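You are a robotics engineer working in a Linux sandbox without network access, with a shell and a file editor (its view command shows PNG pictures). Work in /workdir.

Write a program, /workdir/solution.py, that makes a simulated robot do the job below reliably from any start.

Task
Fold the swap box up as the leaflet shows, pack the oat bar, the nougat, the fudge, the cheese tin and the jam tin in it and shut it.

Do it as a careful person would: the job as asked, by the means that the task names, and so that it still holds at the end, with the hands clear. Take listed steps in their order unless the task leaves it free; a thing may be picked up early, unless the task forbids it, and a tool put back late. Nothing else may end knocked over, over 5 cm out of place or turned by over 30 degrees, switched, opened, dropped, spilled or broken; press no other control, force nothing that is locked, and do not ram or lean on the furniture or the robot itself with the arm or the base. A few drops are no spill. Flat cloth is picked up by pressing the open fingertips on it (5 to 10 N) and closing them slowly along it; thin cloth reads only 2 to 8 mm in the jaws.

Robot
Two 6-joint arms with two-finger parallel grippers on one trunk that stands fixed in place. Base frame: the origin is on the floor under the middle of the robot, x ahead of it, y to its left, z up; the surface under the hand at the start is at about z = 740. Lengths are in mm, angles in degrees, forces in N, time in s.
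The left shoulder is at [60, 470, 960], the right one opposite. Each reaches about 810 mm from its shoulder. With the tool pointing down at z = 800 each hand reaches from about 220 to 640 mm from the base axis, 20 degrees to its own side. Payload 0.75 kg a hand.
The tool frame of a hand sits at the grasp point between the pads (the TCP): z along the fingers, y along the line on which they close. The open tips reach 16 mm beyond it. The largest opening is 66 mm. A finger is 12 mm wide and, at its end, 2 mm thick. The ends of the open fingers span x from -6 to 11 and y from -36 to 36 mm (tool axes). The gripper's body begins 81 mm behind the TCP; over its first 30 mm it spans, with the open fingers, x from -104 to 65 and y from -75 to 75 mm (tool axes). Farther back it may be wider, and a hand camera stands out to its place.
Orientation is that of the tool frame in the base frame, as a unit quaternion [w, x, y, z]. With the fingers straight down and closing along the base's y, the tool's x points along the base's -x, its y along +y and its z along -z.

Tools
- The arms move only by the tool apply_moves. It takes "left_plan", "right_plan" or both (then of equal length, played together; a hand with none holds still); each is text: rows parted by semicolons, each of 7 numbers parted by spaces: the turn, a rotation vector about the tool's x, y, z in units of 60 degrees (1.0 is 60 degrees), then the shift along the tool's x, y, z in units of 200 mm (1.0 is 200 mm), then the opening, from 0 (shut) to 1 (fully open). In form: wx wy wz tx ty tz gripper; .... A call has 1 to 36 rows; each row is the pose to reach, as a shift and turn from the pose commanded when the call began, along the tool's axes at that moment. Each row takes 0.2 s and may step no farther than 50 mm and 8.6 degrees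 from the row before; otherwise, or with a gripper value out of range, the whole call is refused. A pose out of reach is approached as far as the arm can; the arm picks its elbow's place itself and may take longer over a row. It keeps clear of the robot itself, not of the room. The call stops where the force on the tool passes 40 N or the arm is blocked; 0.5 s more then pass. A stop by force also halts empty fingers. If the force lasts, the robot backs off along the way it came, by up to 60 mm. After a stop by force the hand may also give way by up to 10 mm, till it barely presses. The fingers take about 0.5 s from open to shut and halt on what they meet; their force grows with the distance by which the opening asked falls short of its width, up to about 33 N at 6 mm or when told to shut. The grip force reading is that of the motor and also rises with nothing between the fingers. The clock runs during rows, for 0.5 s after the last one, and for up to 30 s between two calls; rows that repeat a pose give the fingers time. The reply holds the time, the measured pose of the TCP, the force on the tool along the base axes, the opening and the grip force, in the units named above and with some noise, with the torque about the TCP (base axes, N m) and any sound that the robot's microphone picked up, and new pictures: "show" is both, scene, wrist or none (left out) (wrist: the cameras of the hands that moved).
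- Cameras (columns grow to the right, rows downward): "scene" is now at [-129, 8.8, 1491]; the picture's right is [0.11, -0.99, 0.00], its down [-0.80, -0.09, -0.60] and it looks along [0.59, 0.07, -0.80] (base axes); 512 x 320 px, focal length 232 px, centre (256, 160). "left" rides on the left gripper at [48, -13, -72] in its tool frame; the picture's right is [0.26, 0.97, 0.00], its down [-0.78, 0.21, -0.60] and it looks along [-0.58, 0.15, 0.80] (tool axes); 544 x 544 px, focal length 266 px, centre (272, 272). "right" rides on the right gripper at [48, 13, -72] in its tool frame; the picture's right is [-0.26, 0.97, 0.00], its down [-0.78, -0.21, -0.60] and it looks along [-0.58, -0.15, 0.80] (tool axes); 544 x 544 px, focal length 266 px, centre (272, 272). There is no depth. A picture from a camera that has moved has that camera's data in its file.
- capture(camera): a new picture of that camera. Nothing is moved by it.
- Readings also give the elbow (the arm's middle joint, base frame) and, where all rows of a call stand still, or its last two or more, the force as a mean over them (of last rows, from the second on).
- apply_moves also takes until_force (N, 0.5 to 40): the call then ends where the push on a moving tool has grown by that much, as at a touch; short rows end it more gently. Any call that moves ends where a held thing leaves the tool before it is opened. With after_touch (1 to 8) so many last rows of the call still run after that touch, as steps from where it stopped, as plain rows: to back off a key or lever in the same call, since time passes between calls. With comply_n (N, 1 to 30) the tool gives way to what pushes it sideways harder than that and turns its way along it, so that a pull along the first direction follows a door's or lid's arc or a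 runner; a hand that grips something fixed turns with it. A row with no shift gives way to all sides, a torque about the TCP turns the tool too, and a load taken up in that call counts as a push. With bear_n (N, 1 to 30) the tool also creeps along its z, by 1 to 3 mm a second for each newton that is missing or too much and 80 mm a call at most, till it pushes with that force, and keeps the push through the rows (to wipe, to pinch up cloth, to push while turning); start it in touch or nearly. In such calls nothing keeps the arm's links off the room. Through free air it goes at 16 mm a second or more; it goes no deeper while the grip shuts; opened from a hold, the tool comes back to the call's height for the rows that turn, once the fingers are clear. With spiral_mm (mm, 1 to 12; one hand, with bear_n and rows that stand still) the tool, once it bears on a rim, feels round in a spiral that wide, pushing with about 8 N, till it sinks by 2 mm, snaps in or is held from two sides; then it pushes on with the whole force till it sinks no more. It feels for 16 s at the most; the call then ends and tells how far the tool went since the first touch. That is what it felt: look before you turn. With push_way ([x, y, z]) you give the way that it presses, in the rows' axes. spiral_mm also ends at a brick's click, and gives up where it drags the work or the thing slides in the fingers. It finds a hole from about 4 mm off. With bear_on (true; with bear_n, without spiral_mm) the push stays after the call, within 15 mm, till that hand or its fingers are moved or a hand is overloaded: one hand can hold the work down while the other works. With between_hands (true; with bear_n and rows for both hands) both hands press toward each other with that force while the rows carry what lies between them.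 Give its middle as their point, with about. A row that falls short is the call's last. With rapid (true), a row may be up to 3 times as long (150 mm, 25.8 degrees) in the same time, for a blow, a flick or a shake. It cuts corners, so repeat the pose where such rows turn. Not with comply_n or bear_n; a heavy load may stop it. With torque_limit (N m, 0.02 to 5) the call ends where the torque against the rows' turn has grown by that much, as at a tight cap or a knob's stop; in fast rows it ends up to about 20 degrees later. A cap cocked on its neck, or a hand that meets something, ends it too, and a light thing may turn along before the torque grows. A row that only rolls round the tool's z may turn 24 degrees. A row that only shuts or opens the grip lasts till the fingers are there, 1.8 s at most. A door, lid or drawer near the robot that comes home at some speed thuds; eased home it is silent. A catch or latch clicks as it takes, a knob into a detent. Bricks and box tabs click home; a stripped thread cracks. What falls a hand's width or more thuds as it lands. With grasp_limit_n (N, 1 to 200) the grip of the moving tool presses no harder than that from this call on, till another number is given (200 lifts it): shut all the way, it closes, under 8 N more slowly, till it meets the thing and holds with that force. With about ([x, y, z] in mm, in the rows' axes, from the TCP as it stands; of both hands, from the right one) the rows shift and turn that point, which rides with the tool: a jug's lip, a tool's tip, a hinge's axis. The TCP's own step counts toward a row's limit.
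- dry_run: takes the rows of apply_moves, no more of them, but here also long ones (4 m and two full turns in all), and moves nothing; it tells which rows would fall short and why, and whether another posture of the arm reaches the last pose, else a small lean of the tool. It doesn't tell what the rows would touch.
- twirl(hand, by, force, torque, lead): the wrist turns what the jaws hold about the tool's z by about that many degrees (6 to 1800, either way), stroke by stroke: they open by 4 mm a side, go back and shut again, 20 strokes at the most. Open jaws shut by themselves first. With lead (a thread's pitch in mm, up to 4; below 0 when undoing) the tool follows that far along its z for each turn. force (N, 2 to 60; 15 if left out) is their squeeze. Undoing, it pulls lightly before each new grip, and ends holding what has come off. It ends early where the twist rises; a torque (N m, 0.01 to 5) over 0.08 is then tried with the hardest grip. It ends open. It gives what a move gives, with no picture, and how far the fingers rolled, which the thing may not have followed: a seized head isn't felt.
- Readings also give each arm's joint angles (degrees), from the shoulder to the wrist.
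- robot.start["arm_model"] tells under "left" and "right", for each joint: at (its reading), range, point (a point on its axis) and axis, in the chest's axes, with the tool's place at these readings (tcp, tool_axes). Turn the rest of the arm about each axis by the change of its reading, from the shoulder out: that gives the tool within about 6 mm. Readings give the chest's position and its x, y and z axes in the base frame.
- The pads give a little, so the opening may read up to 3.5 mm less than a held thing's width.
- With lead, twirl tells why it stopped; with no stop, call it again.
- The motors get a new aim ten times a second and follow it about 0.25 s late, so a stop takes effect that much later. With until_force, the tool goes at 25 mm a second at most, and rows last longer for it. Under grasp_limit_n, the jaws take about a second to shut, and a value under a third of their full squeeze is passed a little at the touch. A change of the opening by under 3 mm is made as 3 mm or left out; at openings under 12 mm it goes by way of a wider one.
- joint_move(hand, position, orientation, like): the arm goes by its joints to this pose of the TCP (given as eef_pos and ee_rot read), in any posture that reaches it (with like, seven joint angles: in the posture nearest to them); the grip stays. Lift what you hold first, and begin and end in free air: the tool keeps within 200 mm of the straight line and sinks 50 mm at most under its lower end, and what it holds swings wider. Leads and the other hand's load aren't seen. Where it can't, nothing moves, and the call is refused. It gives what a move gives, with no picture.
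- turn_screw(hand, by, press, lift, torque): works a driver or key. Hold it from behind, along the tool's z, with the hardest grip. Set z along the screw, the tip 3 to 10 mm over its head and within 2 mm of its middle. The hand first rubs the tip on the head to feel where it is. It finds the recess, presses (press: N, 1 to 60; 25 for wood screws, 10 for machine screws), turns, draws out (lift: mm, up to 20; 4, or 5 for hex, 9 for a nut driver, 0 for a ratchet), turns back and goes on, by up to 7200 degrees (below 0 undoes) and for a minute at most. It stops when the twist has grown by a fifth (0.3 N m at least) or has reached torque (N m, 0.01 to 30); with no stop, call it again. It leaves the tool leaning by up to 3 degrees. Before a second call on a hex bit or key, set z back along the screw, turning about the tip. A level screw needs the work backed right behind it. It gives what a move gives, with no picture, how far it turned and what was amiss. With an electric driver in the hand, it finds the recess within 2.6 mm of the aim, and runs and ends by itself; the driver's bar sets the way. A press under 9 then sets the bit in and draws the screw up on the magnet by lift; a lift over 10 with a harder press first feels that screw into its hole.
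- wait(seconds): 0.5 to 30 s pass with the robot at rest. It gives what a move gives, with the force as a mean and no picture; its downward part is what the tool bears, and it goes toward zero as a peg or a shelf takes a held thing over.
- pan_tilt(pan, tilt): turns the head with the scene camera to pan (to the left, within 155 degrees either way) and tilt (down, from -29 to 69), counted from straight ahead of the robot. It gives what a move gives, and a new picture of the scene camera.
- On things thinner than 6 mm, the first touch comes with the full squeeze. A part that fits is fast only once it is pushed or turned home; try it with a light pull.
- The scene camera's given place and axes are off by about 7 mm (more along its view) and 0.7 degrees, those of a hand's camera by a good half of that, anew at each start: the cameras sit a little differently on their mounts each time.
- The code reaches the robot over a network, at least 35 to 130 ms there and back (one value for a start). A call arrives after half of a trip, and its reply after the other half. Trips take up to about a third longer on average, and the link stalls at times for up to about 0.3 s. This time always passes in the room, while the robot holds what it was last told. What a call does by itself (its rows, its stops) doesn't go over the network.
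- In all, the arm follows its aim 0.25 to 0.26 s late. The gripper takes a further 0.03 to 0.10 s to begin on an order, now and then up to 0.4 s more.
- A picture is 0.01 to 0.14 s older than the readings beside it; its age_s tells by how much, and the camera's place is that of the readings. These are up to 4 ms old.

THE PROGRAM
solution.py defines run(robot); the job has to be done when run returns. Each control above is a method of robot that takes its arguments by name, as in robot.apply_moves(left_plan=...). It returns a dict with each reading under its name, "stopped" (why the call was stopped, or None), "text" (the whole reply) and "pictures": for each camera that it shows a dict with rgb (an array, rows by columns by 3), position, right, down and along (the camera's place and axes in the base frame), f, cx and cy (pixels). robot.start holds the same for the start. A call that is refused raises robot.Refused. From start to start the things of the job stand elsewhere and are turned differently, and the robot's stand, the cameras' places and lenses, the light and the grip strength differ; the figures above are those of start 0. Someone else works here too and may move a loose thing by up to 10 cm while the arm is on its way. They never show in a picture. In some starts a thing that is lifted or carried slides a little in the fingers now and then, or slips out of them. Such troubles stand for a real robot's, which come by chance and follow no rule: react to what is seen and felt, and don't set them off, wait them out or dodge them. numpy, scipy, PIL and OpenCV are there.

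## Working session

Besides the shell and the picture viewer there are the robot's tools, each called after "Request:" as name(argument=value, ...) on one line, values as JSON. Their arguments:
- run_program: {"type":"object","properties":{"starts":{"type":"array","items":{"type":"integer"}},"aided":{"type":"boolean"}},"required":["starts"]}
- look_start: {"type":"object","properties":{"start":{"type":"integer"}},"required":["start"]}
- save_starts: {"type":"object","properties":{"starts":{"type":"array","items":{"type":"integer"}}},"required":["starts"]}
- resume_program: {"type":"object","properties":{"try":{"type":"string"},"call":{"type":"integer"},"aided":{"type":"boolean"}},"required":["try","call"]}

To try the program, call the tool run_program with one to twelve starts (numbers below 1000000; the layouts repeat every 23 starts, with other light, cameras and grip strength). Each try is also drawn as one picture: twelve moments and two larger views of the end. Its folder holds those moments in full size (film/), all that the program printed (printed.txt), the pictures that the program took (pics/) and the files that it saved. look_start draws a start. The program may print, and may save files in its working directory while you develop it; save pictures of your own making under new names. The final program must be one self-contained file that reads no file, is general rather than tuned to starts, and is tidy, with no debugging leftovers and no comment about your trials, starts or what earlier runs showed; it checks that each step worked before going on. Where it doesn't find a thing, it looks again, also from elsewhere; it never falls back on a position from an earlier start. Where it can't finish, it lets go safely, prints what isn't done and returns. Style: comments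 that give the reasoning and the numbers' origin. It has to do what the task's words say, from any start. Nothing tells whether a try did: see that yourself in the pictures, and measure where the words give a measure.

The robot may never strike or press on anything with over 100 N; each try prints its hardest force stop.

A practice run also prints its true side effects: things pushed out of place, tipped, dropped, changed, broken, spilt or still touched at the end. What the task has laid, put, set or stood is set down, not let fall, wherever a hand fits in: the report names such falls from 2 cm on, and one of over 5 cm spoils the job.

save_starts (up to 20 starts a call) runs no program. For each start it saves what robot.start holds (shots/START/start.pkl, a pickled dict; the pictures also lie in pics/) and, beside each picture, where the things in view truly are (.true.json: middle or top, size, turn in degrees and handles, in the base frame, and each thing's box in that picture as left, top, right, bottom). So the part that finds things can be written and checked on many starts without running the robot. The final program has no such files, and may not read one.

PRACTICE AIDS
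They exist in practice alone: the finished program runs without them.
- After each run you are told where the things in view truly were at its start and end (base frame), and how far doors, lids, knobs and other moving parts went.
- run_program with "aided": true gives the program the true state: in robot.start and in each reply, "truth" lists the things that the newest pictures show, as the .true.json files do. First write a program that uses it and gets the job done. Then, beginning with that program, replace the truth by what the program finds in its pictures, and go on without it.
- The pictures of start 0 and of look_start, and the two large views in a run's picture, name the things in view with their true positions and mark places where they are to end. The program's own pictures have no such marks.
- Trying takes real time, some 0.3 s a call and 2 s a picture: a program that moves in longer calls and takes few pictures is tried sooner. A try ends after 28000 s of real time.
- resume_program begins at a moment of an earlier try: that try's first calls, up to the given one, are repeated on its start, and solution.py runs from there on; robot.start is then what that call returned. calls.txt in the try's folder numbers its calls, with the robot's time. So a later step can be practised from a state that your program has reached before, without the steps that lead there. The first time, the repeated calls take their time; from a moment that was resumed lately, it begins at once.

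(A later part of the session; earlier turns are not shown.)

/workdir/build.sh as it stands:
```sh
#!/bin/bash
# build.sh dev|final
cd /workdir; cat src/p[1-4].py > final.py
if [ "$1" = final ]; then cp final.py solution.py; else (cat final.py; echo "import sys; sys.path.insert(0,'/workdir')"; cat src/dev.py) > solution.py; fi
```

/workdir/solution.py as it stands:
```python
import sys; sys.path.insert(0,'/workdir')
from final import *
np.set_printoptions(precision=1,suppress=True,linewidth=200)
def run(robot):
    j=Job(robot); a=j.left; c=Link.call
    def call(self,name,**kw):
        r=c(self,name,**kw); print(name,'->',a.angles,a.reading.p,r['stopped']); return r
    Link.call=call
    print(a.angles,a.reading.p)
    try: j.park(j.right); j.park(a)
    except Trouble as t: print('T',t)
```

Request:
run_program(starts=[59,505,542,546], aided=true)

```text
start 59: the program ran to its end; ended at 5 s after 3 calls; force stops 0; side effects: none; picture: runs/098_start59/film.png
truly, at the start (base frame, mm): swap box middle [414.0, 42.0, 741.0], turned 32.0 degrees; oat bar middle [308.0, -204.0, 749.0], turned -101.0 degrees; swap box inside top [413.0, 43.0, 743.0], turned 32.0 degrees; nougat middle [450.0, -224.0, 749.0], turned -92.0 degrees; fudge middle [531.0, -226.0, 748.0], turned -80.0 degrees; cheese tin middle [337.0, -312.0, 749.0], turned -101.0 degrees; jam tin middle [480.0, -319.0, 749.0], turned -40.0 degrees; swap box left side middle [308.0, -25.0, 741.0], turned to 0.0 degrees (shut 90.0, open 0.0); swap box left back ear middle [246.0, 73.0, 741.0], turned to 0.0 degrees (shut 90.0, open 0.0); swap box back wall middle [352.0, 140.0, 741.0], turned to -0.0 degrees (shut 90.0, open 0.0); swap box left front ear middle [370.0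, -125.0, 741.0], turned to -0.0 degrees (shut 90.0, open 0.0); swap box front wall middle [476.0, -57.0, 741.0], turned to -0.0 degrees (shut 90.0, open 0.0); swap box wall top middle [491.0, -80.0, 741.0], turned to -0.0 degrees (shut 90.0, open 0.0); napkin middle [489.0, -580.0, 758.0], its own corners [[439.0, -492.0, 746.0], [400.0, -663.0, 746.0], [579.0, -679.0, 754.0], [580.0, -508.0, 746.0]], 34% lying open; wooden tray middle [490.0, -580.0, 755.0], turned -90.0 degrees; swap box inner wall middle [506.0, -103.0, 741.0], turned to -0.0 degrees (shut 90.0, open 0.0)
truly, at the end (base frame, mm): swap box middle [414.0, 42.0, 741.0], turned 32.0 degrees; oat bar middle [308.0, -204.0, 749.0], turned -101.0 degrees; swap box inside top [413.0, 43.0, 743.0], turned 32.0 degrees; nougat middle [450.0, -224.0, 749.0], turned -92.0 degrees; fudge middle [531.0, -226.0, 748.0], turned -80.0 degrees; cheese tin middle [337.0, -312.0, 749.0], turned -101.0 degrees; jam tin middle [480.0, -319.0, 749.0], turned -40.0 degrees; swap box left front ear middle [370.0, -125.0, 741.0], turned to -0.0 degrees (shut 90.0, open 0.0); swap box inner wall middle [506.0, -103.0, 741.0], turned to -0.0 degrees (shut 90.0, open 0.0); swap box wall top middle [491.0, -80.0, 741.0], turned to -0.0 degrees (shut 90.0, open 0.0); swap box front wall middle [476.0, -57.0, 741.0], turned to -0.0 degrees (shut 90.0, open 0.0); swap box left side middle [308.0, -25.0, 741.0], turned to 0.0 degrees (shut 90.0, open 0.0); swap box right lid wing middle [390.0, 299.0, 741.0], turned to 0.0 degrees (shut 90.0, open 0.0); swap box lid middle [293.0, 234.0, 741.0], turned to -0.0 degrees (shut 90.0, open 0.0); swap box lid flap middle [236.0, 324.0, 741.0], turned to 0.0 degrees (shut 90.0, open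 0.0); video camera middle [430.0, 550.0, 780.0], turned -90.0 degrees
truly, parts that move: swap box left side turns from 90 (shut) to 0 (open) degrees: 0 at the start, 0 to 0 on the way, 0 at the end; swap box left back ear turns from 90 (shut) to 0 (open) degrees: 0 at the start, 0 to 0 on the way, 0 at the end; swap box back wall turns from 90 (shut) to 0 (open) degrees: -0 at the start, -0 to -0 on the way, -0 at the end; swap box left front ear turns from 90 (shut) to 0 (open) degrees: -0 at the start, -0 to -0 on the way, -0 at the end; swap box front wall turns from 90 (shut) to 0 (open) degrees: -0 at the start, -0 to -0 on the way, -0 at the end; swap box wall top turns from 90 (shut) to 0 (open) degrees: -0 at the start, -0 to -0 on the way, -0 at the end; swap box inner wall turns from 90 (shut) to 0 (open) degrees: -0 at the start, -0 to -0 on the way, -0 at the end; swap box right side turns from 90 (shut) to 0 (open) degrees: 0 at the start, 0 to 0 on the way, 0 at the end
[-57.9  56.6  10.8  -0.  115.6 -57.5] [352.5   4.5 991.4]
apply_moves -> [-57.9  56.4  11.7  -0.  115.1 -57.5] [352.9   4.2 989.1] None
joint_move -> [-24.5  -2.   97.7  -0.   86.  -24.5] [ 370.9  327.9 1032.3] None
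apply_moves -> [-23.8  -4.8  98.5  -0.   85.  -23.7] [ 369.4  333.1 1045.3] None

start 505: the program ran to its end; ended at 5 s after 3 calls; force stops 0; side effects: none; picture: runs/098_start505/film.png
truly, at the start (base frame, mm): swap box middle [413.0, 82.0, 741.0], turned 21.0 degrees; oat bar middle [345.0, -227.0, 749.0], turned -54.0 degrees; swap box inside top [412.0, 84.0, 743.0], turned 21.0 degrees; nougat middle [439.0, -201.0, 749.0], turned -94.0 degrees; fudge middle [516.0, -241.0, 748.0], turned -107.0 degrees; cheese tin middle [433.0, -344.0, 749.0], turned -86.0 degrees; jam tin middle [514.0, -334.0, 749.0], turned -45.0 degrees; swap box left side middle [295.0, 36.0, 741.0], turned to 0.0 degrees (shut 90.0, open 0.0); swap box left front ear middle [338.0, -73.0, 741.0], turned to -0.0 degrees (shut 90.0, open 0.0); swap box front wall middle [455.0, -26.0, 741.0], turned to -0.0 degrees (shut 90.0, open 0.0); swap box wall top middle [465.0, -52.0, 741.0], turned to -0.0 degrees (shut 90.0, open 0.0); swap box inner wall middle [475.0, -77.0, 741.0], turned to -0.0 degrees (shut 90.0, open 0.0); swap box left back ear middle [253.0, 144.0, 741.0], turned to 0.0 degrees (shut 90.0, open 0.0); swap box back wall middle [370.0, 191.0, 741.0], turned to -0.0 degrees (shut 90.0, open 0.0); napkin middle [489.0, -580.0, 758.0], its own corners [[439.0, -492.0, 746.0], [400.0, -663.0, 746.0], [579.0, -679.0, 754.0], [580.0, -508.0, 746.0]], 34% lying open; swap box right side middle [530.0, 129.0, 741.0], turned to 0.0 degrees (shut 90.0, open 0.0)
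truly, at the end (base frame, mm): swap box middle [413.0, 82.0, 741.0], turned 21.0 degrees; oat bar middle [345.0, -227.0, 749.0], turned -54.0 degrees; swap box inside top [412.0, 84.0, 743.0], turned 21.0 degrees; nougat middle [439.0, -201.0, 749.0], turned -94.0 degrees; fudge middle [516.0, -241.0, 748.0], turned -107.0 degrees; cheese tin middle [433.0, -344.0, 749.0], turned -86.0 degrees; jam tin middle [514.0, -334.0, 749.0], turned -45.0 degrees; swap box left front ear middle [338.0, -73.0, 741.0], turned to -0.0 degrees (shut 90.0, open 0.0); swap box inner wall middle [475.0, -77.0, 741.0], turned to -0.0 degrees (shut 90.0, open 0.0); swap box wall top middle [465.0, -52.0, 741.0], turned to -0.0 degrees (shut 90.0, open 0.0); swap box front wall middle [455.0, -26.0, 741.0], turned to -0.0 degrees (shut 90.0, open 0.0); swap box lid middle [330.0, 294.0, 741.0], turned to 0.0 degrees (shut 90.0, open 0.0); swap box right lid wing middle [436.0, 339.0, 741.0], turned to 0.0 degrees (shut 90.0, open 0.0); swap box left side middle [295.0, 36.0, 741.0], turned to 0.0 degrees (shut 90.0, open 0.0); swap box lid flap middle [291.0, 393.0, 741.0], turned to 0.0 degrees (shut 90.0, open 0.0); swap box back wall middle [370.0, 191.0, 741.0], turned to -0.0 degrees (shut 90.0, open 0.0)
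truly, parts that move: swap box left side turns from 90 (shut) to 0 (open) degrees: 0 at the start, 0 to 0 on the way, 0 at the end; swap box left front ear turns from 90 (shut) to 0 (open) degrees: -0 at the start, -0 to -0 on the way, -0 at the end; swap box front wall turns from 90 (shut) to 0 (open) degrees: -0 at the start, -0 to -0 on the way, -0 at the end; swap box wall top turns from 90 (shut) to 0 (open) degrees: -0 at the start, -0 to -0 on the way, -0 at the end; swap box inner wall turns from 90 (shut) to 0 (open) degrees: -0 at the start, -0 to -0 on the way, -0 at the end; swap box left back ear turns from 90 (shut) to 0 (open) degrees: 0 at the start, 0 to 0 on the way, 0 at the end; swap box back wall turns from 90 (shut) to 0 (open) degrees: -0 at the start, -0 to -0 on the way, -0 at the end; swap box right side turns from 90 (shut) to 0 (open) degrees: 0 at the start, 0 to 0 on the way, 0 at the end
[-57.8  52.2  15.7  -0.1 113.2 -57.4] [ 351.9    6.6 1010.1]
apply_moves -> [-57.8  52.2  15.1  -0.1 113.7 -57.4] [ 351.5    7.3 1012.5] None
joint_move -> [-24.6  -2.2  98.   -0.   85.6 -24.6] [ 370.3  327.8 1032.6] None
apply_moves -> [-23.9  -4.8  98.   -0.   85.5 -23.8] [ 368.9  332.8 1047.8] None

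start 542: the program ran to its end; ended at 5 s after 3 calls; force stops 0; side effects: none; picture: runs/098_start542/film.png
truly, at the start (base frame, mm): swap box middle [414.0, 42.0, 741.0], turned 32.0 degrees; oat bar middle [308.0, -204.0, 749.0], turned -101.0 degrees; swap box inside top [413.0, 43.0, 743.0], turned 32.0 degrees; nougat middle [450.0, -224.0, 749.0], turned -92.0 degrees; fudge middle [531.0, -226.0, 748.0], turned -80.0 degrees; cheese tin middle [337.0, -312.0, 749.0], turned -101.0 degrees; jam tin middle [480.0, -319.0, 749.0], turned -40.0 degrees; swap box left side middle [308.0, -25.0, 741.0], turned to 0.0 degrees (shut 90.0, open 0.0); swap box left back ear middle [246.0, 73.0, 741.0], turned to 0.0 degrees (shut 90.0, open 0.0); napkin middle [489.0, -580.0, 758.0], its own corners [[439.0, -492.0, 746.0], [400.0, -663.0, 746.0], [579.0, -679.0, 754.0], [580.0, -508.0, 746.0]], 34% lying open; swap box left front ear middle [370.0, -125.0, 741.0], turned to -0.0 degrees (shut 90.0, open 0.0); wooden tray middle [490.0, -580.0, 755.0], turned -90.0 degrees; swap box back wall middle [352.0, 140.0, 741.0], turned to -0.0 degrees (shut 90.0, open 0.0); swap box front wall middle [476.0, -57.0, 741.0], turned to -0.0 degrees (shut 90.0, open 0.0); swap box left lid wing middle [193.0, 175.0, 741.0], turned to 0.0 degrees (shut 90.0, open 0.0); swap box wall top middle [491.0, -80.0, 741.0], turned to -0.0 degrees (shut 90.0, open 0.0)
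truly, at the end (base frame, mm): swap box middle [414.0, 42.0, 741.0], turned 32.0 degrees; oat bar middle [308.0, -204.0, 749.0], turned -101.0 degrees; swap box inside top [413.0, 43.0, 743.0], turned 32.0 degrees; nougat middle [450.0, -224.0, 749.0], turned -92.0 degrees; fudge middle [531.0, -226.0, 748.0], turned -80.0 degrees; cheese tin middle [337.0, -312.0, 749.0], turned -101.0 degrees; jam tin middle [480.0, -319.0, 749.0], turned -40.0 degrees; swap box left front ear middle [370.0, -125.0, 741.0], turned to -0.0 degrees (shut 90.0, open 0.0); swap box inner wall middle [506.0, -103.0, 741.0], turned to -0.0 degrees (shut 90.0, open 0.0); swap box wall top middle [491.0, -80.0, 741.0], turned to -0.0 degrees (shut 90.0, open 0.0); swap box front wall middle [476.0, -57.0, 741.0], turned to -0.0 degrees (shut 90.0, open 0.0); swap box left side middle [308.0, -25.0, 741.0], turned to 0.0 degrees (shut 90.0, open 0.0); swap box right lid wing middle [390.0, 299.0, 741.0], turned to 0.0 degrees (shut 90.0, open 0.0); swap box lid middle [293.0, 234.0, 741.0], turned to -0.0 degrees (shut 90.0, open 0.0); swap box lid flap middle [236.0, 324.0, 741.0], turned to 0.0 degrees (shut 90.0, open 0.0); swap box right back ear middle [459.0, 207.0, 741.0], turned to 0.0 degrees (shut 90.0, open 0.0)
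truly, parts that move: swap box left side turns from 90 (shut) to 0 (open) degrees: 0 at the start, 0 to 0 on the way, 0 at the end; swap box left back ear turns from 90 (shut) to 0 (open) degrees: 0 at the start, 0 to 0 on the way, 0 at the end; swap box left front ear turns from 90 (shut) to 0 (open) degrees: -0 at the start, -0 to -0 on the way, -0 at the end; swap box back wall turns from 90 (shut) to 0 (open) degrees: -0 at the start, -0 to -0 on the way, -0 at the end; swap box front wall turns from 90 (shut) to 0 (open) degrees: -0 at the start, -0 to -0 on the way, -0 at the end; swap box left lid wing turns from 90 (shut) to 0 (open) degrees: 0 at the start, 0 to 0 on the way, 0 at the end; swap box wall top turns from 90 (shut) to 0 (open) degrees: -0 at the start, -0 to -0 on the way, -0 at the end; swap box inner wall turns from 90 (shut) to 0 (open) degrees: -0 at the start, -0 to -0 on the way, -0 at the end
[-64.3  50.3  12.2  -0.  119.5 -64. ] [ 288.4   -6.1 1044.9]
apply_moves -> [-64.3  48.8  14.1  -0.  118.3 -64. ] [ 288.5   -5.8 1050.1] None
joint_move -> [-24.6  -2.1  97.8  -0.   86.  -24.5] [ 370.6  328.1 1032.4] None
apply_moves -> [-24.4  -5.   98.2  -0.   85.3 -24.1] [ 368.1  330.9 1047.7] None

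start 546: the program ran to its end; ended at 5 s after 3 calls; force stops 0; side effects: none; picture: runs/098_start546/film.png
truly, at the start (base frame, mm): swap box middle [365.0, 109.0, 741.0], turned 3.0 degrees; oat bar middle [303.0, -180.0, 749.0], turned -77.0 degrees; swap box inside top [365.0, 110.0, 743.0], turned 3.0 degrees; nougat middle [379.0, -160.0, 749.0], turned -72.0 degrees; fudge middle [495.0, -215.0, 748.0], turned -59.0 degrees; cheese tin middle [310.0, -304.0, 749.0], turned -93.0 degrees; jam tin middle [448.0, -318.0, 749.0], turned -84.0 degrees; swap box front wall middle [372.0, -8.0, 741.0], turned to -0.0 degrees (shut 90.0, open 0.0); swap box wall top middle [373.0, -35.0, 741.0], turned to -0.0 degrees (shut 90.0, open 0.0); swap box inner wall middle [375.0, -63.0, 741.0], turned to 0.0 degrees (shut 90.0, open 0.0); swap box left front ear middle [246.0, -16.0, 741.0], turned to -0.0 degrees (shut 90.0, open 0.0); swap box right front ear middle [498.0, -2.0, 741.0], turned to -0.0 degrees (shut 90.0, open 0.0); swap box left side middle [239.0, 101.0, 741.0], turned to 0.0 degrees (shut 90.0, open 0.0); swap box right side middle [491.0, 116.0, 741.0], turned to 0.0 degrees (shut 90.0, open 0.0); swap box back wall middle [359.0, 225.0, 741.0], turned to -0.0 degrees (shut 90.0, open 0.0); napkin middle [489.0, -580.0, 758.0], its own corners [[439.0, -492.0, 746.0], [400.0, -663.0, 746.0], [579.0, -679.0, 754.0], [580.0, -508.0, 746.0]], 34% lying open
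truly, at the end (base frame, mm): swap box middle [365.0, 109.0, 741.0], turned 3.0 degrees; oat bar middle [303.0, -180.0, 749.0], turned -77.0 degrees; swap box inside top [365.0, 110.0, 743.0], turned 3.0 degrees; nougat middle [379.0, -160.0, 749.0], turned -72.0 degrees; fudge middle [495.0, -215.0, 748.0], turned -59.0 degrees; cheese tin middle [310.0, -304.0, 749.0], turned -93.0 degrees; jam tin middle [448.0, -318.0, 749.0], turned -84.0 degrees; swap box inner wall middle [375.0, -63.0, 741.0], turned to 0.0 degrees (shut 90.0, open 0.0); swap box wall top middle [373.0, -35.0, 741.0], turned to -0.0 degrees (shut 90.0, open 0.0); swap box front wall middle [372.0, -8.0, 741.0], turned to -0.0 degrees (shut 90.0, open 0.0); swap box left front ear middle [246.0, -16.0, 741.0], turned to -0.0 degrees (shut 90.0, open 0.0); swap box right front ear middle [498.0, -2.0, 741.0], turned to -0.0 degrees (shut 90.0, open 0.0); swap box lid middle [352.0, 335.0, 741.0], turned to 0.0 degrees (shut 90.0, open 0.0); swap box right lid wing middle [468.0, 345.0, 741.0], turned to 0.0 degrees (shut 90.0, open 0.0); swap box back wall middle [359.0, 225.0, 741.0], turned to -0.0 degrees (shut 90.0, open 0.0); swap box lid flap middle [346.0, 442.0, 741.0], turned to 0.0 degrees (shut 90.0, open 0.0)
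truly, parts that move: swap box front wall turns from 90 (shut) to 0 (open) degrees: -0 at the start, -0 to -0 on the way, -0 at the end; swap box wall top turns from 90 (shut) to 0 (open) degrees: -0 at the start, -0 to -0 on the way, -0 at the end; swap box inner wall turns from 90 (shut) to 0 (open) degrees: 0 at the start, 0 to 0 on the way, 0 at the end; swap box left front ear turns from 90 (shut) to 0 (open) degrees: -0 at the start, -0 to -0 on the way, -0 at the end; swap box right front ear turns from 90 (shut) to 0 (open) degrees: -0 at the start, -0 to -0 on the way, -0 at the end; swap box left side turns from 90 (shut) to 0 (open) degrees: 0 at the start, 0 to 0 on the way, 0 at the end; swap box right side turns from 90 (shut) to 0 (open) degrees: 0 at the start, 0 to 0 on the way, 0 at the end; swap box back wall turns from 90 (shut) to 0 (open) degrees: -0 at the start, -0 to -0 on the way, -0 at the end
[-58.7  56.   14.7  -0.1 110.4 -58.3] [351.6  -9.6 978. ]
apply_moves -> [-58.7  56.   13.8  -0.  110.9 -58.3] [351.8  -9.3 982.6] None
joint_move -> [-24.5  -2.3  98.1   0.3  85.6 -24.4] [ 370.2  329.4 1032.1] None
apply_moves -> [-24.3  -4.7  97.6  -0.2  85.6 -24.3] [ 369.6  329.7 1048.7] None
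```

```bash
cd /workdir && ./build.sh final && cp solution.py v099.py && python3 -m pyflakes solution.py 2>&1 | head; python3 -c "import ast;ast.parse(open('solution.py').read())" && grep -n "^import\|^from\|open(" solution.py
```

```text
python3.13: No module named pyflakes
11:import re
12:from collections import namedtuple
13:from contextlib import suppress
14:from functools import partial
15:from itertools import product
17:import cv2
18:import numpy as np
19:from scipy.spatial.transform import Rotation
```

Request:
run_program(starts=[110,111,112,113,114,115,116,117,118,119,120,121])

```text
start 110: the program ran to its end; ended at 1367 s after 852 calls; force stops 2, the hardest at 40 N; side effects: none; picture: runs/099_start110/film.png
truly, at the start (base frame, mm): swap box middle [444.0, 33.0, 741.0], turned 7.0 degrees; oat bar middle [258.0, -183.0, 749.0], turned -91.0 degrees; swap box inside top [444.0, 35.0, 743.0], turned 7.0 degrees; nougat middle [348.0, -227.0, 749.0], turned -106.0 degrees; fudge middle [440.0, -228.0, 748.0], turned -103.0 degrees; cheese tin middle [393.0, -323.0, 749.0], turned -124.0 degrees; jam tin middle [543.0, -304.0, 749.0], turned -102.0 degrees; swap box left side middle [319.0, 17.0, 741.0], turned to 0.0 degrees (shut 90.0, open 0.0); swap box left back ear middle [304.0, 132.0, 741.0], turned to 0.0 degrees (shut 90.0, open 0.0); swap box left front ear middle [334.0, -100.0, 741.0], turned to -0.0 degrees (shut 90.0, open 0.0); swap box back wall middle [429.0, 149.0, 741.0], turned to -0.0 degrees (shut 90.0, open 0.0); swap box front wall middle [459.0, -82.0, 741.0], turned to -0.0 degrees (shut 90.0, open 0.0); swap box wall top middle [463.0, -110.0, 741.0], turned to -0.0 degrees (shut 90.0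, open 0.0); swap box inner wall middle [466.0, -137.0, 741.0], turned to 0.0 degrees (shut 90.0, open 0.0); swap box right side middle [569.0, 49.0, 741.0], turned to 0.0 degrees (shut 90.0, open 0.0); swap box left lid wing middle [299.0, 247.0, 741.0], turned to 0.0 degrees (shut 90.0, open 0.0)
truly, at the end (base frame, mm): swap box middle [330.0, 38.0, 741.0], turned 2.0 degrees; oat bar middle [271.0, 71.0, 752.0], turned -89.0 degrees; swap box inside top [330.0, 39.0, 743.0], turned 2.0 degrees; nougat middle [383.0, 80.0, 752.0], turned -88.0 degrees; fudge middle [329.0, 78.0, 751.0], turned -88.0 degrees; cheese tin middle [282.0, -6.0, 752.0], turned -123.0 degrees; jam tin middle [376.0, -2.0, 752.0], turned -100.0 degrees; swap box wall top middle [332.0, -51.0, 791.0], turned to 80.7 degrees (shut 90.0, open 0.0); swap box front wall middle [332.0, -54.0, 766.0], turned to 89.5 degrees (shut 90.0, open 0.0); swap box inner wall middle [332.0, -47.0, 768.0], turned to 98.4 degrees (shut 90.0, open 0.0); swap box lid flap middle [332.0, -43.0, 764.0], turned to 85.2 degrees (shut 90.0, open 0.0); swap box lid middle [330.0, 45.0, 787.0], turned to 94.6 degrees (shut 90.0, open 0.0); swap box right side middle [431.0, 40.0, 766.0], turned to 91.0 degrees (shut 90.0, open 0.0); swap box right lid wing middle [424.0, 45.0, 768.0], turned to 97.8 degrees (shut 90.0, open 0.0); swap box left side middle [229.0, 35.0, 766.0], turned to 91.1 degrees (shut 90.0, open 0.0); swap box left lid wing middle [235.0, 39.0, 768.0], turned to 97.0 degrees (shut 90.0, open 0.0)
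truly, parts that move: swap box left side turns from 90 (shut) to 0 (open) degrees: 0 at the start, 0 to 161.4 on the way, 91.1 at the end; swap box left back ear turns from 90 (shut) to 0 (open) degrees: 0 at the start, -78.9 to 172 on the way, 89.5 at the end; swap box left front ear turns from 90 (shut) to 0 (open) degrees: -0 at the start, -78.9 to 172.1 on the way, 89.6 at the end; swap box back wall turns from 90 (shut) to 0 (open) degrees: -0 at the start, -2.3 to 90.6 on the way, 87.6 at the end; swap box front wall turns from 90 (shut) to 0 (open) degrees: -0 at the start, -0.6 to 90.9 on the way, 89.5 at the end; swap box wall top turns from 90 (shut) to 0 (open) degrees: -0 at the start, -0.6 to 98.2 on the way, 80.7 at the end; swap box inner wall turns from 90 (shut) to 0 (open) degrees: 0 at the start, -0.3 to 117.4 on the way, 98.4 at the end; swap box right side turns from 90 (shut) to 0 (open) degrees: 0 at the start, 0 to 161.4 on the way, 91 at the end
The box is folded, packed and shut.

start 111: the program ran to its end; ended at 1320 s after 839 calls; force stops 0; side effects: none; picture: runs/099_start111/film.png
truly, at the start (base frame, mm): swap box middle [399.0, 43.0, 741.0], turned -6.0 degrees; oat bar middle [251.0, -218.0, 749.0], turned -101.0 degrees; swap box inside top [399.0, 45.0, 743.0], turned -6.0 degrees; nougat middle [337.0, -236.0, 749.0], turned -87.0 degrees; fudge middle [445.0, -271.0, 748.0], turned -67.0 degrees; cheese tin middle [318.0, -361.0, 749.0], turned -91.0 degrees; jam tin middle [529.0, -291.0, 749.0], turned -75.0 degrees; swap box left front ear middle [262.0, -61.0, 741.0], turned to -0.0 degrees (shut 90.0, open 0.0); swap box left side middle [274.0, 56.0, 741.0], turned to 0.0 degrees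 (shut 90.0, open 0.0); swap box front wall middle [388.0, -72.0, 741.0], turned to -0.0 degrees (shut 90.0, open 0.0); swap box wall top middle [385.0, -100.0, 741.0], turned to -0.0 degrees (shut 90.0, open 0.0); swap box inner wall middle [383.0, -127.0, 741.0], turned to 0.0 degrees (shut 90.0, open 0.0); swap box left back ear middle [285.0, 171.0, 741.0], turned to 0.0 degrees (shut 90.0, open 0.0); swap box back wall middle [410.0, 159.0, 741.0], turned to -0.0 degrees (shut 90.0, open 0.0); swap box right front ear middle [513.0, -86.0, 741.0], turned to -0.0 degrees (shut 90.0, open 0.0); swap box right side middle [525.0, 31.0, 741.0], turned to 0.0 degrees (shut 90.0, open 0.0)
truly, at the end (base frame, mm): swap box middle [331.0, 50.0, 741.0], turned 3.0 degrees; oat bar middle [273.0, 77.0, 752.0], turned -87.0 degrees; swap box inside top [331.0, 52.0, 743.0], turned 3.0 degrees; nougat middle [385.0, 85.0, 752.0], turned -86.0 degrees; fudge middle [326.0, 89.0, 751.0], turned -86.0 degrees; cheese tin middle [288.0, 3.0, 752.0], turned -88.0 degrees; jam tin middle [377.0, 4.0, 752.0], turned -73.0 degrees; swap box wall top middle [336.0, -38.0, 791.0], turned to 83.3 degrees (shut 90.0, open 0.0); swap box front wall middle [336.0, -41.0, 766.0], turned to 89.5 degrees (shut 90.0, open 0.0); swap box inner wall middle [336.0, -34.0, 767.0], turned to 95.8 degrees (shut 90.0, open 0.0); swap box lid flap middle [336.0, -30.0, 764.0], turned to 85.2 degrees (shut 90.0, open 0.0); swap box lid middle [331.0, 57.0, 787.0], turned to 94.6 degrees (shut 90.0, open 0.0); swap box right side middle [432.0, 56.0, 766.0], turned to 89.9 degrees (shut 90.0, open 0.0); swap box right lid wing middle [425.0, 60.0, 768.0], turned to 97.1 degrees (shut 90.0, open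 0.0); swap box left side middle [230.0, 44.0, 766.0], turned to 91.3 degrees (shut 90.0, open 0.0); swap box left lid wing middle [236.0, 49.0, 768.0], turned to 97.7 degrees (shut 90.0, open 0.0)
truly, parts that move: swap box left front ear turns from 90 (shut) to 0 (open) degrees: -0 at the start, -78.8 to 172 on the way, 89.6 at the end; swap box left side turns from 90 (shut) to 0 (open) degrees: 0 at the start, 0 to 161.5 on the way, 91.3 at the end; swap box front wall turns from 90 (shut) to 0 (open) degrees: -0 at the start, -2 to 90.7 on the way, 89.5 at the end; swap box wall top turns from 90 (shut) to 0 (open) degrees: -0 at the start, -0.6 to 97.9 on the way, 83.3 at the end; swap box inner wall turns from 90 (shut) to 0 (open) degrees: 0 at the start, -0.3 to 109.5 on the way, 95.8 at the end; swap box left back ear turns from 90 (shut) to 0 (open) degrees: 0 at the start, -78.8 to 172 on the way, 89.5 at the end; swap box back wall turns from 90 (shut) to 0 (open) degrees: -0 at the start, -2.5 to 90.6 on the way, 87.6 at the end; swap box right front ear turns from 90 (shut) to 0 (open) degrees: -0 at the start, -78.8 to 172 on the way, 89.6 at the end
The box is folded, packed and shut.

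start 112: the program ran to its end; ended at 1333 s after 831 calls; force stops 0; side effects: none; picture: runs/099_start112/film.png
truly, at the start (base frame, mm): swap box middle [380.0, 80.0, 741.0], turned 28.0 degrees; oat bar middle [292.0, -197.0, 749.0], turned -87.0 degrees; swap box inside top [379.0, 82.0, 743.0], turned 28.0 degrees; nougat middle [368.0, -214.0, 749.0], turned -74.0 degrees; fudge middle [462.0, -203.0, 748.0], turned -67.0 degrees; cheese tin middle [335.0, -359.0, 749.0], turned -84.0 degrees; jam tin middle [431.0, -321.0, 749.0], turned -80.0 degrees; swap box left side middle [268.0, 21.0, 741.0], turned to 0.0 degrees (shut 90.0, open 0.0); swap box front wall middle [434.0, -22.0, 741.0], turned to -0.0 degrees (shut 90.0, open 0.0); swap box back wall middle [326.0, 183.0, 741.0], turned to -0.0 degrees (shut 90.0, open 0.0); swap box left front ear middle [323.0, -82.0, 741.0], turned to -0.0 degrees (shut 90.0, open 0.0); swap box wall top middle [447.0, -47.0, 741.0], turned to -0.0 degrees (shut 90.0, open 0.0); swap box left back ear middle [214.0, 124.0, 741.0], turned to 0.0 degrees (shut 90.0, open 0.0); swap box inner wall middle [460.0, -71.0, 741.0], turned to -0.0 degrees (shut 90.0, open 0.0); swap box right side middle [491.0, 139.0, 741.0], turned to 0.0 degrees (shut 90.0, open 0.0); swap box right front ear middle [546.0, 35.0, 741.0], turned to -0.0 degrees (shut 90.0, open 0.0)
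truly, at the end (base frame, mm): swap box middle [346.0, 44.0, 741.0], turned 2.0 degrees; oat bar middle [283.0, 76.0, 752.0], turned -89.0 degrees; swap box inside top [346.0, 45.0, 743.0], turned 2.0 degrees; nougat middle [399.0, 81.0, 752.0], turned -89.0 degrees; fudge middle [343.0, 88.0, 751.0], turned -88.0 degrees; cheese tin middle [298.0, 1.0, 752.0], turned -83.0 degrees; jam tin middle [386.0, 2.0, 752.0], turned -79.0 degrees; swap box wall top middle [349.0, -45.0, 791.0], turned to 84.0 degrees (shut 90.0, open 0.0); swap box front wall middle [349.0, -48.0, 766.0], turned to 89.5 degrees (shut 90.0, open 0.0); swap box inner wall middle [349.0, -41.0, 767.0], turned to 95.7 degrees (shut 90.0, open 0.0); swap box lid flap middle [349.0, -37.0, 764.0], turned to 84.4 degrees (shut 90.0, open 0.0); swap box lid middle [346.0, 51.0, 787.0], turned to 94.6 degrees (shut 90.0, open 0.0); swap box right side middle [448.0, 47.0, 766.0], turned to 89.6 degrees (shut 90.0, open 0.0); swap box right lid wing middle [440.0, 51.0, 768.0], turned to 97.6 degrees (shut 90.0, open 0.0); swap box left side middle [244.0, 40.0, 766.0], turned to 89.6 degrees (shut 90.0, open 0.0); swap box left lid wing middle [252.0, 45.0, 768.0], turned to 98.6 degrees (shut 90.0, open 0.0)
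truly, parts that move: swap box left side turns from 90 (shut) to 0 (open) degrees: 0 at the start, 0 to 160.1 on the way, 89.6 at the end; swap box front wall turns from 90 (shut) to 0 (open) degrees: -0 at the start, -0.3 to 91.6 on the way, 89.5 at the end; swap box back wall turns from 90 (shut) to 0 (open) degrees: -0 at the start, -2.3 to 90.6 on the way, 87.6 at the end; swap box left front ear turns from 90 (shut) to 0 (open) degrees: -0 at the start, -75.7 to 172 on the way, 89.6 at the end; swap box wall top turns from 90 (shut) to 0 (open) degrees: -0 at the start, -0.2 to 96.4 on the way, 84 at the end; swap box left back ear turns from 90 (shut) to 0 (open) degrees: 0 at the start, -75.6 to 172 on the way, 89.6 at the end; swap box inner wall turns from 90 (shut) to 0 (open) degrees: -0 at the start, -0 to 110.2 on the way, 95.7 at the end; swap box right side turns from 90 (shut) to 0 (open) degrees: 0 at the start, 0 to 159.8 on the way, 89.6 at the end
The box is folded, packed and shut.

start 113: the program ran to its end; ended at 1366 s after 854 calls; force stops 0; side effects: none; picture: runs/099_start113/film.png
truly, at the start (base frame, mm): swap box middle [417.0, 109.0, 741.0], turned 15.0 degrees; oat bar middle [287.0, -239.0, 749.0], turned -99.0 degrees; swap box inside top [416.0, 110.0, 743.0], turned 15.0 degrees; nougat middle [393.0, -229.0, 749.0], turned -107.0 degrees; fudge middle [480.0, -195.0, 748.0], turned -115.0 degrees; cheese tin middle [335.0, -351.0, 749.0], turned -96.0 degrees; jam tin middle [507.0, -309.0, 749.0], turned -88.0 degrees; swap box left front ear middle [327.0, -38.0, 741.0], turned to -0.0 degrees (shut 90.0, open 0.0); swap box left side middle [295.0, 75.0, 741.0], turned to 0.0 degrees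 (shut 90.0, open 0.0); swap box front wall middle [448.0, -3.0, 741.0], turned to -0.0 degrees (shut 90.0, open 0.0); swap box wall top middle [455.0, -30.0, 741.0], turned to -0.0 degrees (shut 90.0, open 0.0); swap box inner wall middle [463.0, -57.0, 741.0], turned to 0.0 degrees (shut 90.0, open 0.0); swap box left back ear middle [264.0, 187.0, 741.0], turned to 0.0 degrees (shut 90.0, open 0.0); swap box back wall middle [386.0, 221.0, 741.0], turned to -0.0 degrees (shut 90.0, open 0.0); napkin middle [439.0, -580.0, 758.0], its own corners [[389.0, -492.0, 746.0], [350.0, -663.0, 746.0], [529.0, -679.0, 754.0], [530.0, -508.0, 746.0]], 34% lying open; swap box right front ear middle [570.0, 29.0, 741.0], turned to -0.0 degrees (shut 90.0, open 0.0)
truly, at the end (base frame, mm): swap box middle [345.0, 41.0, 741.0], turned 3.0 degrees; oat bar middle [288.0, 73.0, 752.0], turned -88.0 degrees; swap box inside top [345.0, 43.0, 743.0], turned 3.0 degrees; nougat middle [399.0, 81.0, 752.0], turned -88.0 degrees; fudge middle [345.0, 85.0, 751.0], turned -87.0 degrees; cheese tin middle [303.0, -3.0, 752.0], turned -93.0 degrees; jam tin middle [390.0, 1.0, 752.0], turned -87.0 degrees; swap box wall top middle [349.0, -47.0, 791.0], turned to 81.8 degrees (shut 90.0, open 0.0); swap box front wall middle [349.0, -50.0, 766.0], turned to 89.5 degrees (shut 90.0, open 0.0); swap box inner wall middle [349.0, -43.0, 767.0], turned to 97.3 degrees (shut 90.0, open 0.0); swap box lid flap middle [349.0, -39.0, 765.0], turned to 85.6 degrees (shut 90.0, open 0.0); swap box lid middle [345.0, 48.0, 788.0], turned to 94.2 degrees (shut 90.0, open 0.0); swap box right side middle [446.0, 46.0, 766.0], turned to 91.1 degrees (shut 90.0, open 0.0); swap box right lid wing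 middle [439.0, 50.0, 769.0], turned to 97.2 degrees (shut 90.0, open 0.0); swap box left side middle [243.0, 36.0, 766.0], turned to 89.8 degrees (shut 90.0, open 0.0); swap box left lid wing middle [250.0, 41.0, 769.0], turned to 97.4 degrees (shut 90.0, open 0.0)
truly, parts that move: swap box left front ear turns from 90 (shut) to 0 (open) degrees: -0 at the start, -73.8 to 172 on the way, 89.6 at the end; swap box left side turns from 90 (shut) to 0 (open) degrees: 0 at the start, 0 to 159.6 on the way, 89.8 at the end; swap box front wall turns from 90 (shut) to 0 (open) degrees: -0 at the start, -0.8 to 91.4 on the way, 89.5 at the end; swap box wall top turns from 90 (shut) to 0 (open) degrees: -0 at the start, -0.6 to 97.8 on the way, 81.8 at the end; swap box inner wall turns from 90 (shut) to 0 (open) degrees: 0 at the start, -0.3 to 110.1 on the way, 97.3 at the end; swap box left back ear turns from 90 (shut) to 0 (open) degrees: 0 at the start, -73.7 to 172 on the way, 90.8 at the end; swap box back wall turns from 90 (shut) to 0 (open) degrees: -0 at the start, -2.3 to 90.6 on the way, 87.7 at the end; swap box right front ear turns from 90 (shut) to 0 (open) degrees: -0 at the start, -78.9 to 172 on the way, 89.6 at the end
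The box is folded, packed and shut.

start 114: the program ran to its end; ended at 1325 s after 847 calls; force stops 0; side effects: none; picture: runs/099_start114/film.png
truly, at the start (base frame, mm): swap box middle [413.0, 82.0, 741.0], turned 21.0 degrees; oat bar middle [345.0, -227.0, 749.0], turned -54.0 degrees; swap box inside top [412.0, 84.0, 743.0], turned 21.0 degrees; nougat middle [439.0, -201.0, 749.0], turned -94.0 degrees; fudge middle [516.0, -241.0, 748.0], turned -107.0 degrees; cheese tin middle [433.0, -344.0, 749.0], turned -86.0 degrees; jam tin middle [514.0, -334.0, 749.0], turned -45.0 degrees; swap box left side middle [295.0, 36.0, 741.0], turned to 0.0 degrees (shut 90.0, open 0.0); swap box left back ear middle [253.0, 144.0, 741.0], turned to 0.0 degrees (shut 90.0, open 0.0); swap box back wall middle [370.0, 191.0, 741.0], turned to -0.0 degrees (shut 90.0, open 0.0); swap box left front ear middle [338.0, -73.0, 741.0], turned to -0.0 degrees (shut 90.0, open 0.0); swap box front wall middle [455.0, -26.0, 741.0], turned to -0.0 degrees (shut 90.0, open 0.0); swap box wall top middle [465.0, -52.0, 741.0], turned to -0.0 degrees (shut 90.0, open 0.0); swap box right side middle [530.0, 129.0, 741.0], turned to 0.0 degrees (shut 90.0, open 0.0); swap box inner wall middle [475.0, -77.0, 741.0], turned to -0.0 degrees (shut 90.0, open 0.0); swap box right back ear middle [488.0, 236.0, 741.0], turned to 0.0 degrees (shut 90.0, open 0.0)
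truly, at the end (base frame, mm): swap box middle [341.0, 42.0, 741.0], turned 4.0 degrees; oat bar middle [283.0, 75.0, 752.0], turned -87.0 degrees; swap box inside top [341.0, 44.0, 743.0], turned 4.0 degrees; nougat middle [395.0, 80.0, 752.0], turned -88.0 degrees; fudge middle [334.0, 85.0, 751.0], turned -87.0 degrees; cheese tin middle [298.0, -1.0, 752.0], turned -85.0 degrees; jam tin middle [386.0, 2.0, 752.0], turned -41.0 degrees; swap box wall top middle [347.0, -46.0, 791.0], turned to 82.5 degrees (shut 90.0, open 0.0); swap box front wall middle [347.0, -49.0, 766.0], turned to 89.5 degrees (shut 90.0, open 0.0); swap box inner wall middle [347.0, -42.0, 767.0], turned to 96.5 degrees (shut 90.0, open 0.0); swap box lid flap middle [346.0, -38.0, 764.0], turned to 85.3 degrees (shut 90.0, open 0.0); swap box lid middle [341.0, 49.0, 787.0], turned to 94.5 degrees (shut 90.0, open 0.0); swap box right side middle [442.0, 49.0, 766.0], turned to 90.5 degrees (shut 90.0, open 0.0); swap box right lid wing middle [435.0, 53.0, 768.0], turned to 97.4 degrees (shut 90.0, open 0.0); swap box left side middle [240.0, 36.0, 766.0], turned to 90.7 degrees (shut 90.0, open 0.0); swap box left lid wing middle [247.0, 41.0, 768.0], turned to 97.5 degrees (shut 90.0, open 0.0)
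truly, parts that move: swap box left side turns from 90 (shut) to 0 (open) degrees: 0 at the start, 0 to 161.5 on the way, 90.7 at the end; swap box left back ear turns from 90 (shut) to 0 (open) degrees: 0 at the start, -78.8 to 172 on the way, 89.5 at the end; swap box back wall turns from 90 (shut) to 0 (open) degrees: -0 at the start, -2.3 to 90.6 on the way, 87.6 at the end; swap box left front ear turns from 90 (shut) to 0 (open) degrees: -0 at the start, -78.9 to 172 on the way, 89.6 at the end; swap box front wall turns from 90 (shut) to 0 (open) degrees: -0 at the start, -0.5 to 90.7 on the way, 89.5 at the end; swap box wall top turns from 90 (shut) to 0 (open) degrees: -0 at the start, -0.8 to 97.8 on the way, 82.5 at the end; swap box right side turns from 90 (shut) to 0 (open) degrees: 0 at the start, 0 to 161.4 on the way, 90.5 at the end; swap box inner wall turns from 90 (shut) to 0 (open) degrees: -0 at the start, -0.4 to 111.6 on the way, 96.5 at the end
The box is folded, packed and shut.

start 115: the program ran to its end; ended at 1349 s after 811 calls; force stops 0; side effects: none; picture: runs/099_start115/film.png
truly, at the start (base frame, mm): swap box middle [438.0, 59.0, 741.0], turned 7.0 degrees; oat bar middle [308.0, -228.0, 749.0], turned -107.0 degrees; swap box inside top [438.0, 61.0, 743.0], turned 7.0 degrees; nougat middle [391.0, -214.0, 749.0], turned -106.0 degrees; fudge middle [455.0, -247.0, 748.0], turned -93.0 degrees; cheese tin middle [252.0, -349.0, 749.0], turned -81.0 degrees; jam tin middle [475.0, -328.0, 749.0], turned -88.0 degrees; swap box left side middle [313.0, 44.0, 741.0], turned to 0.0 degrees (shut 90.0, open 0.0); swap box left front ear middle [327.0, -73.0, 741.0], turned to -0.0 degrees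 (shut 90.0, open 0.0); swap box front wall middle [452.0, -56.0, 741.0], turned to -0.0 degrees (shut 90.0, open 0.0); swap box left back ear middle [299.0, 159.0, 741.0], turned to 0.0 degrees (shut 90.0, open 0.0); swap box wall top middle [455.0, -84.0, 741.0], turned to -0.0 degrees (shut 90.0, open 0.0); swap box back wall middle [424.0, 175.0, 741.0], turned to -0.0 degrees (shut 90.0, open 0.0); swap box inner wall middle [459.0, -111.0, 741.0], turned to 0.0 degrees (shut 90.0, open 0.0); swap box right side middle [563.0, 74.0, 741.0], turned to 0.0 degrees (shut 90.0, open 0.0); napkin middle [439.0, -580.0, 758.0], its own corners [[389.0, -492.0, 746.0], [350.0, -663.0, 746.0], [529.0, -679.0, 754.0], [530.0, -508.0, 746.0]], 34% lying open
truly, at the end (base frame, mm): swap box middle [336.0, 46.0, 741.0], turned 3.0 degrees; oat bar middle [277.0, 74.0, 752.0], turned -87.0 degrees; swap box inside top [336.0, 48.0, 743.0], turned 3.0 degrees; nougat middle [390.0, 84.0, 752.0], turned -88.0 degrees; fudge middle [334.0, 87.0, 751.0], turned -87.0 degrees; cheese tin middle [294.0, -1.0, 752.0], turned -109.0 degrees; jam tin middle [384.0, 2.0, 752.0], turned -86.0 degrees; swap box wall top middle [340.0, -42.0, 791.0], turned to 82.5 degrees (shut 90.0, open 0.0); swap box front wall middle [340.0, -45.0, 766.0], turned to 89.5 degrees (shut 90.0, open 0.0); swap box inner wall middle [340.0, -38.0, 767.0], turned to 96.6 degrees (shut 90.0, open 0.0); swap box lid flap middle [339.0, -34.0, 764.0], turned to 85.6 degrees (shut 90.0, open 0.0); swap box lid middle [336.0, 53.0, 787.0], turned to 94.2 degrees (shut 90.0, open 0.0); swap box right side middle [437.0, 51.0, 766.0], turned to 90.4 degrees (shut 90.0, open 0.0); swap box right lid wing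 middle [430.0, 55.0, 768.0], turned to 98.7 degrees (shut 90.0, open 0.0); swap box left side middle [235.0, 42.0, 766.0], turned to 90.1 degrees (shut 90.0, open 0.0); swap box left lid wing middle [241.0, 46.0, 768.0], turned to 97.0 degrees (shut 90.0, open 0.0)
truly, parts that move: swap box left side turns from 90 (shut) to 0 (open) degrees: 0 at the start, 0 to 160.1 on the way, 90.1 at the end; swap box left front ear turns from 90 (shut) to 0 (open) degrees: -0 at the start, -75.3 to 172 on the way, 89.6 at the end; swap box front wall turns from 90 (shut) to 0 (open) degrees: -0 at the start, -1.3 to 90.8 on the way, 89.5 at the end; swap box left back ear turns from 90 (shut) to 0 (open) degrees: 0 at the start, -75.3 to 172 on the way, 92.5 at the end; swap box wall top turns from 90 (shut) to 0 (open) degrees: -0 at the start, -0.7 to 98.1 on the way, 82.5 at the end; swap box back wall turns from 90 (shut) to 0 (open) degrees: -0 at the start, -2.4 to 90.6 on the way, 87.9 at the end; swap box inner wall turns from 90 (shut) to 0 (open) degrees: 0 at the start, -0.3 to 110.5 on the way, 96.6 at the end; swap box right side turns from 90 (shut) to 0 (open) degrees: 0 at the start, 0 to 161.3 on the way, 90.4 at the end
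The box is folded, packed and shut.

start 116: the program ran to its end; ended at 1375 s after 881 calls; force stops 0; side effects: none; picture: runs/099_start116/film.png
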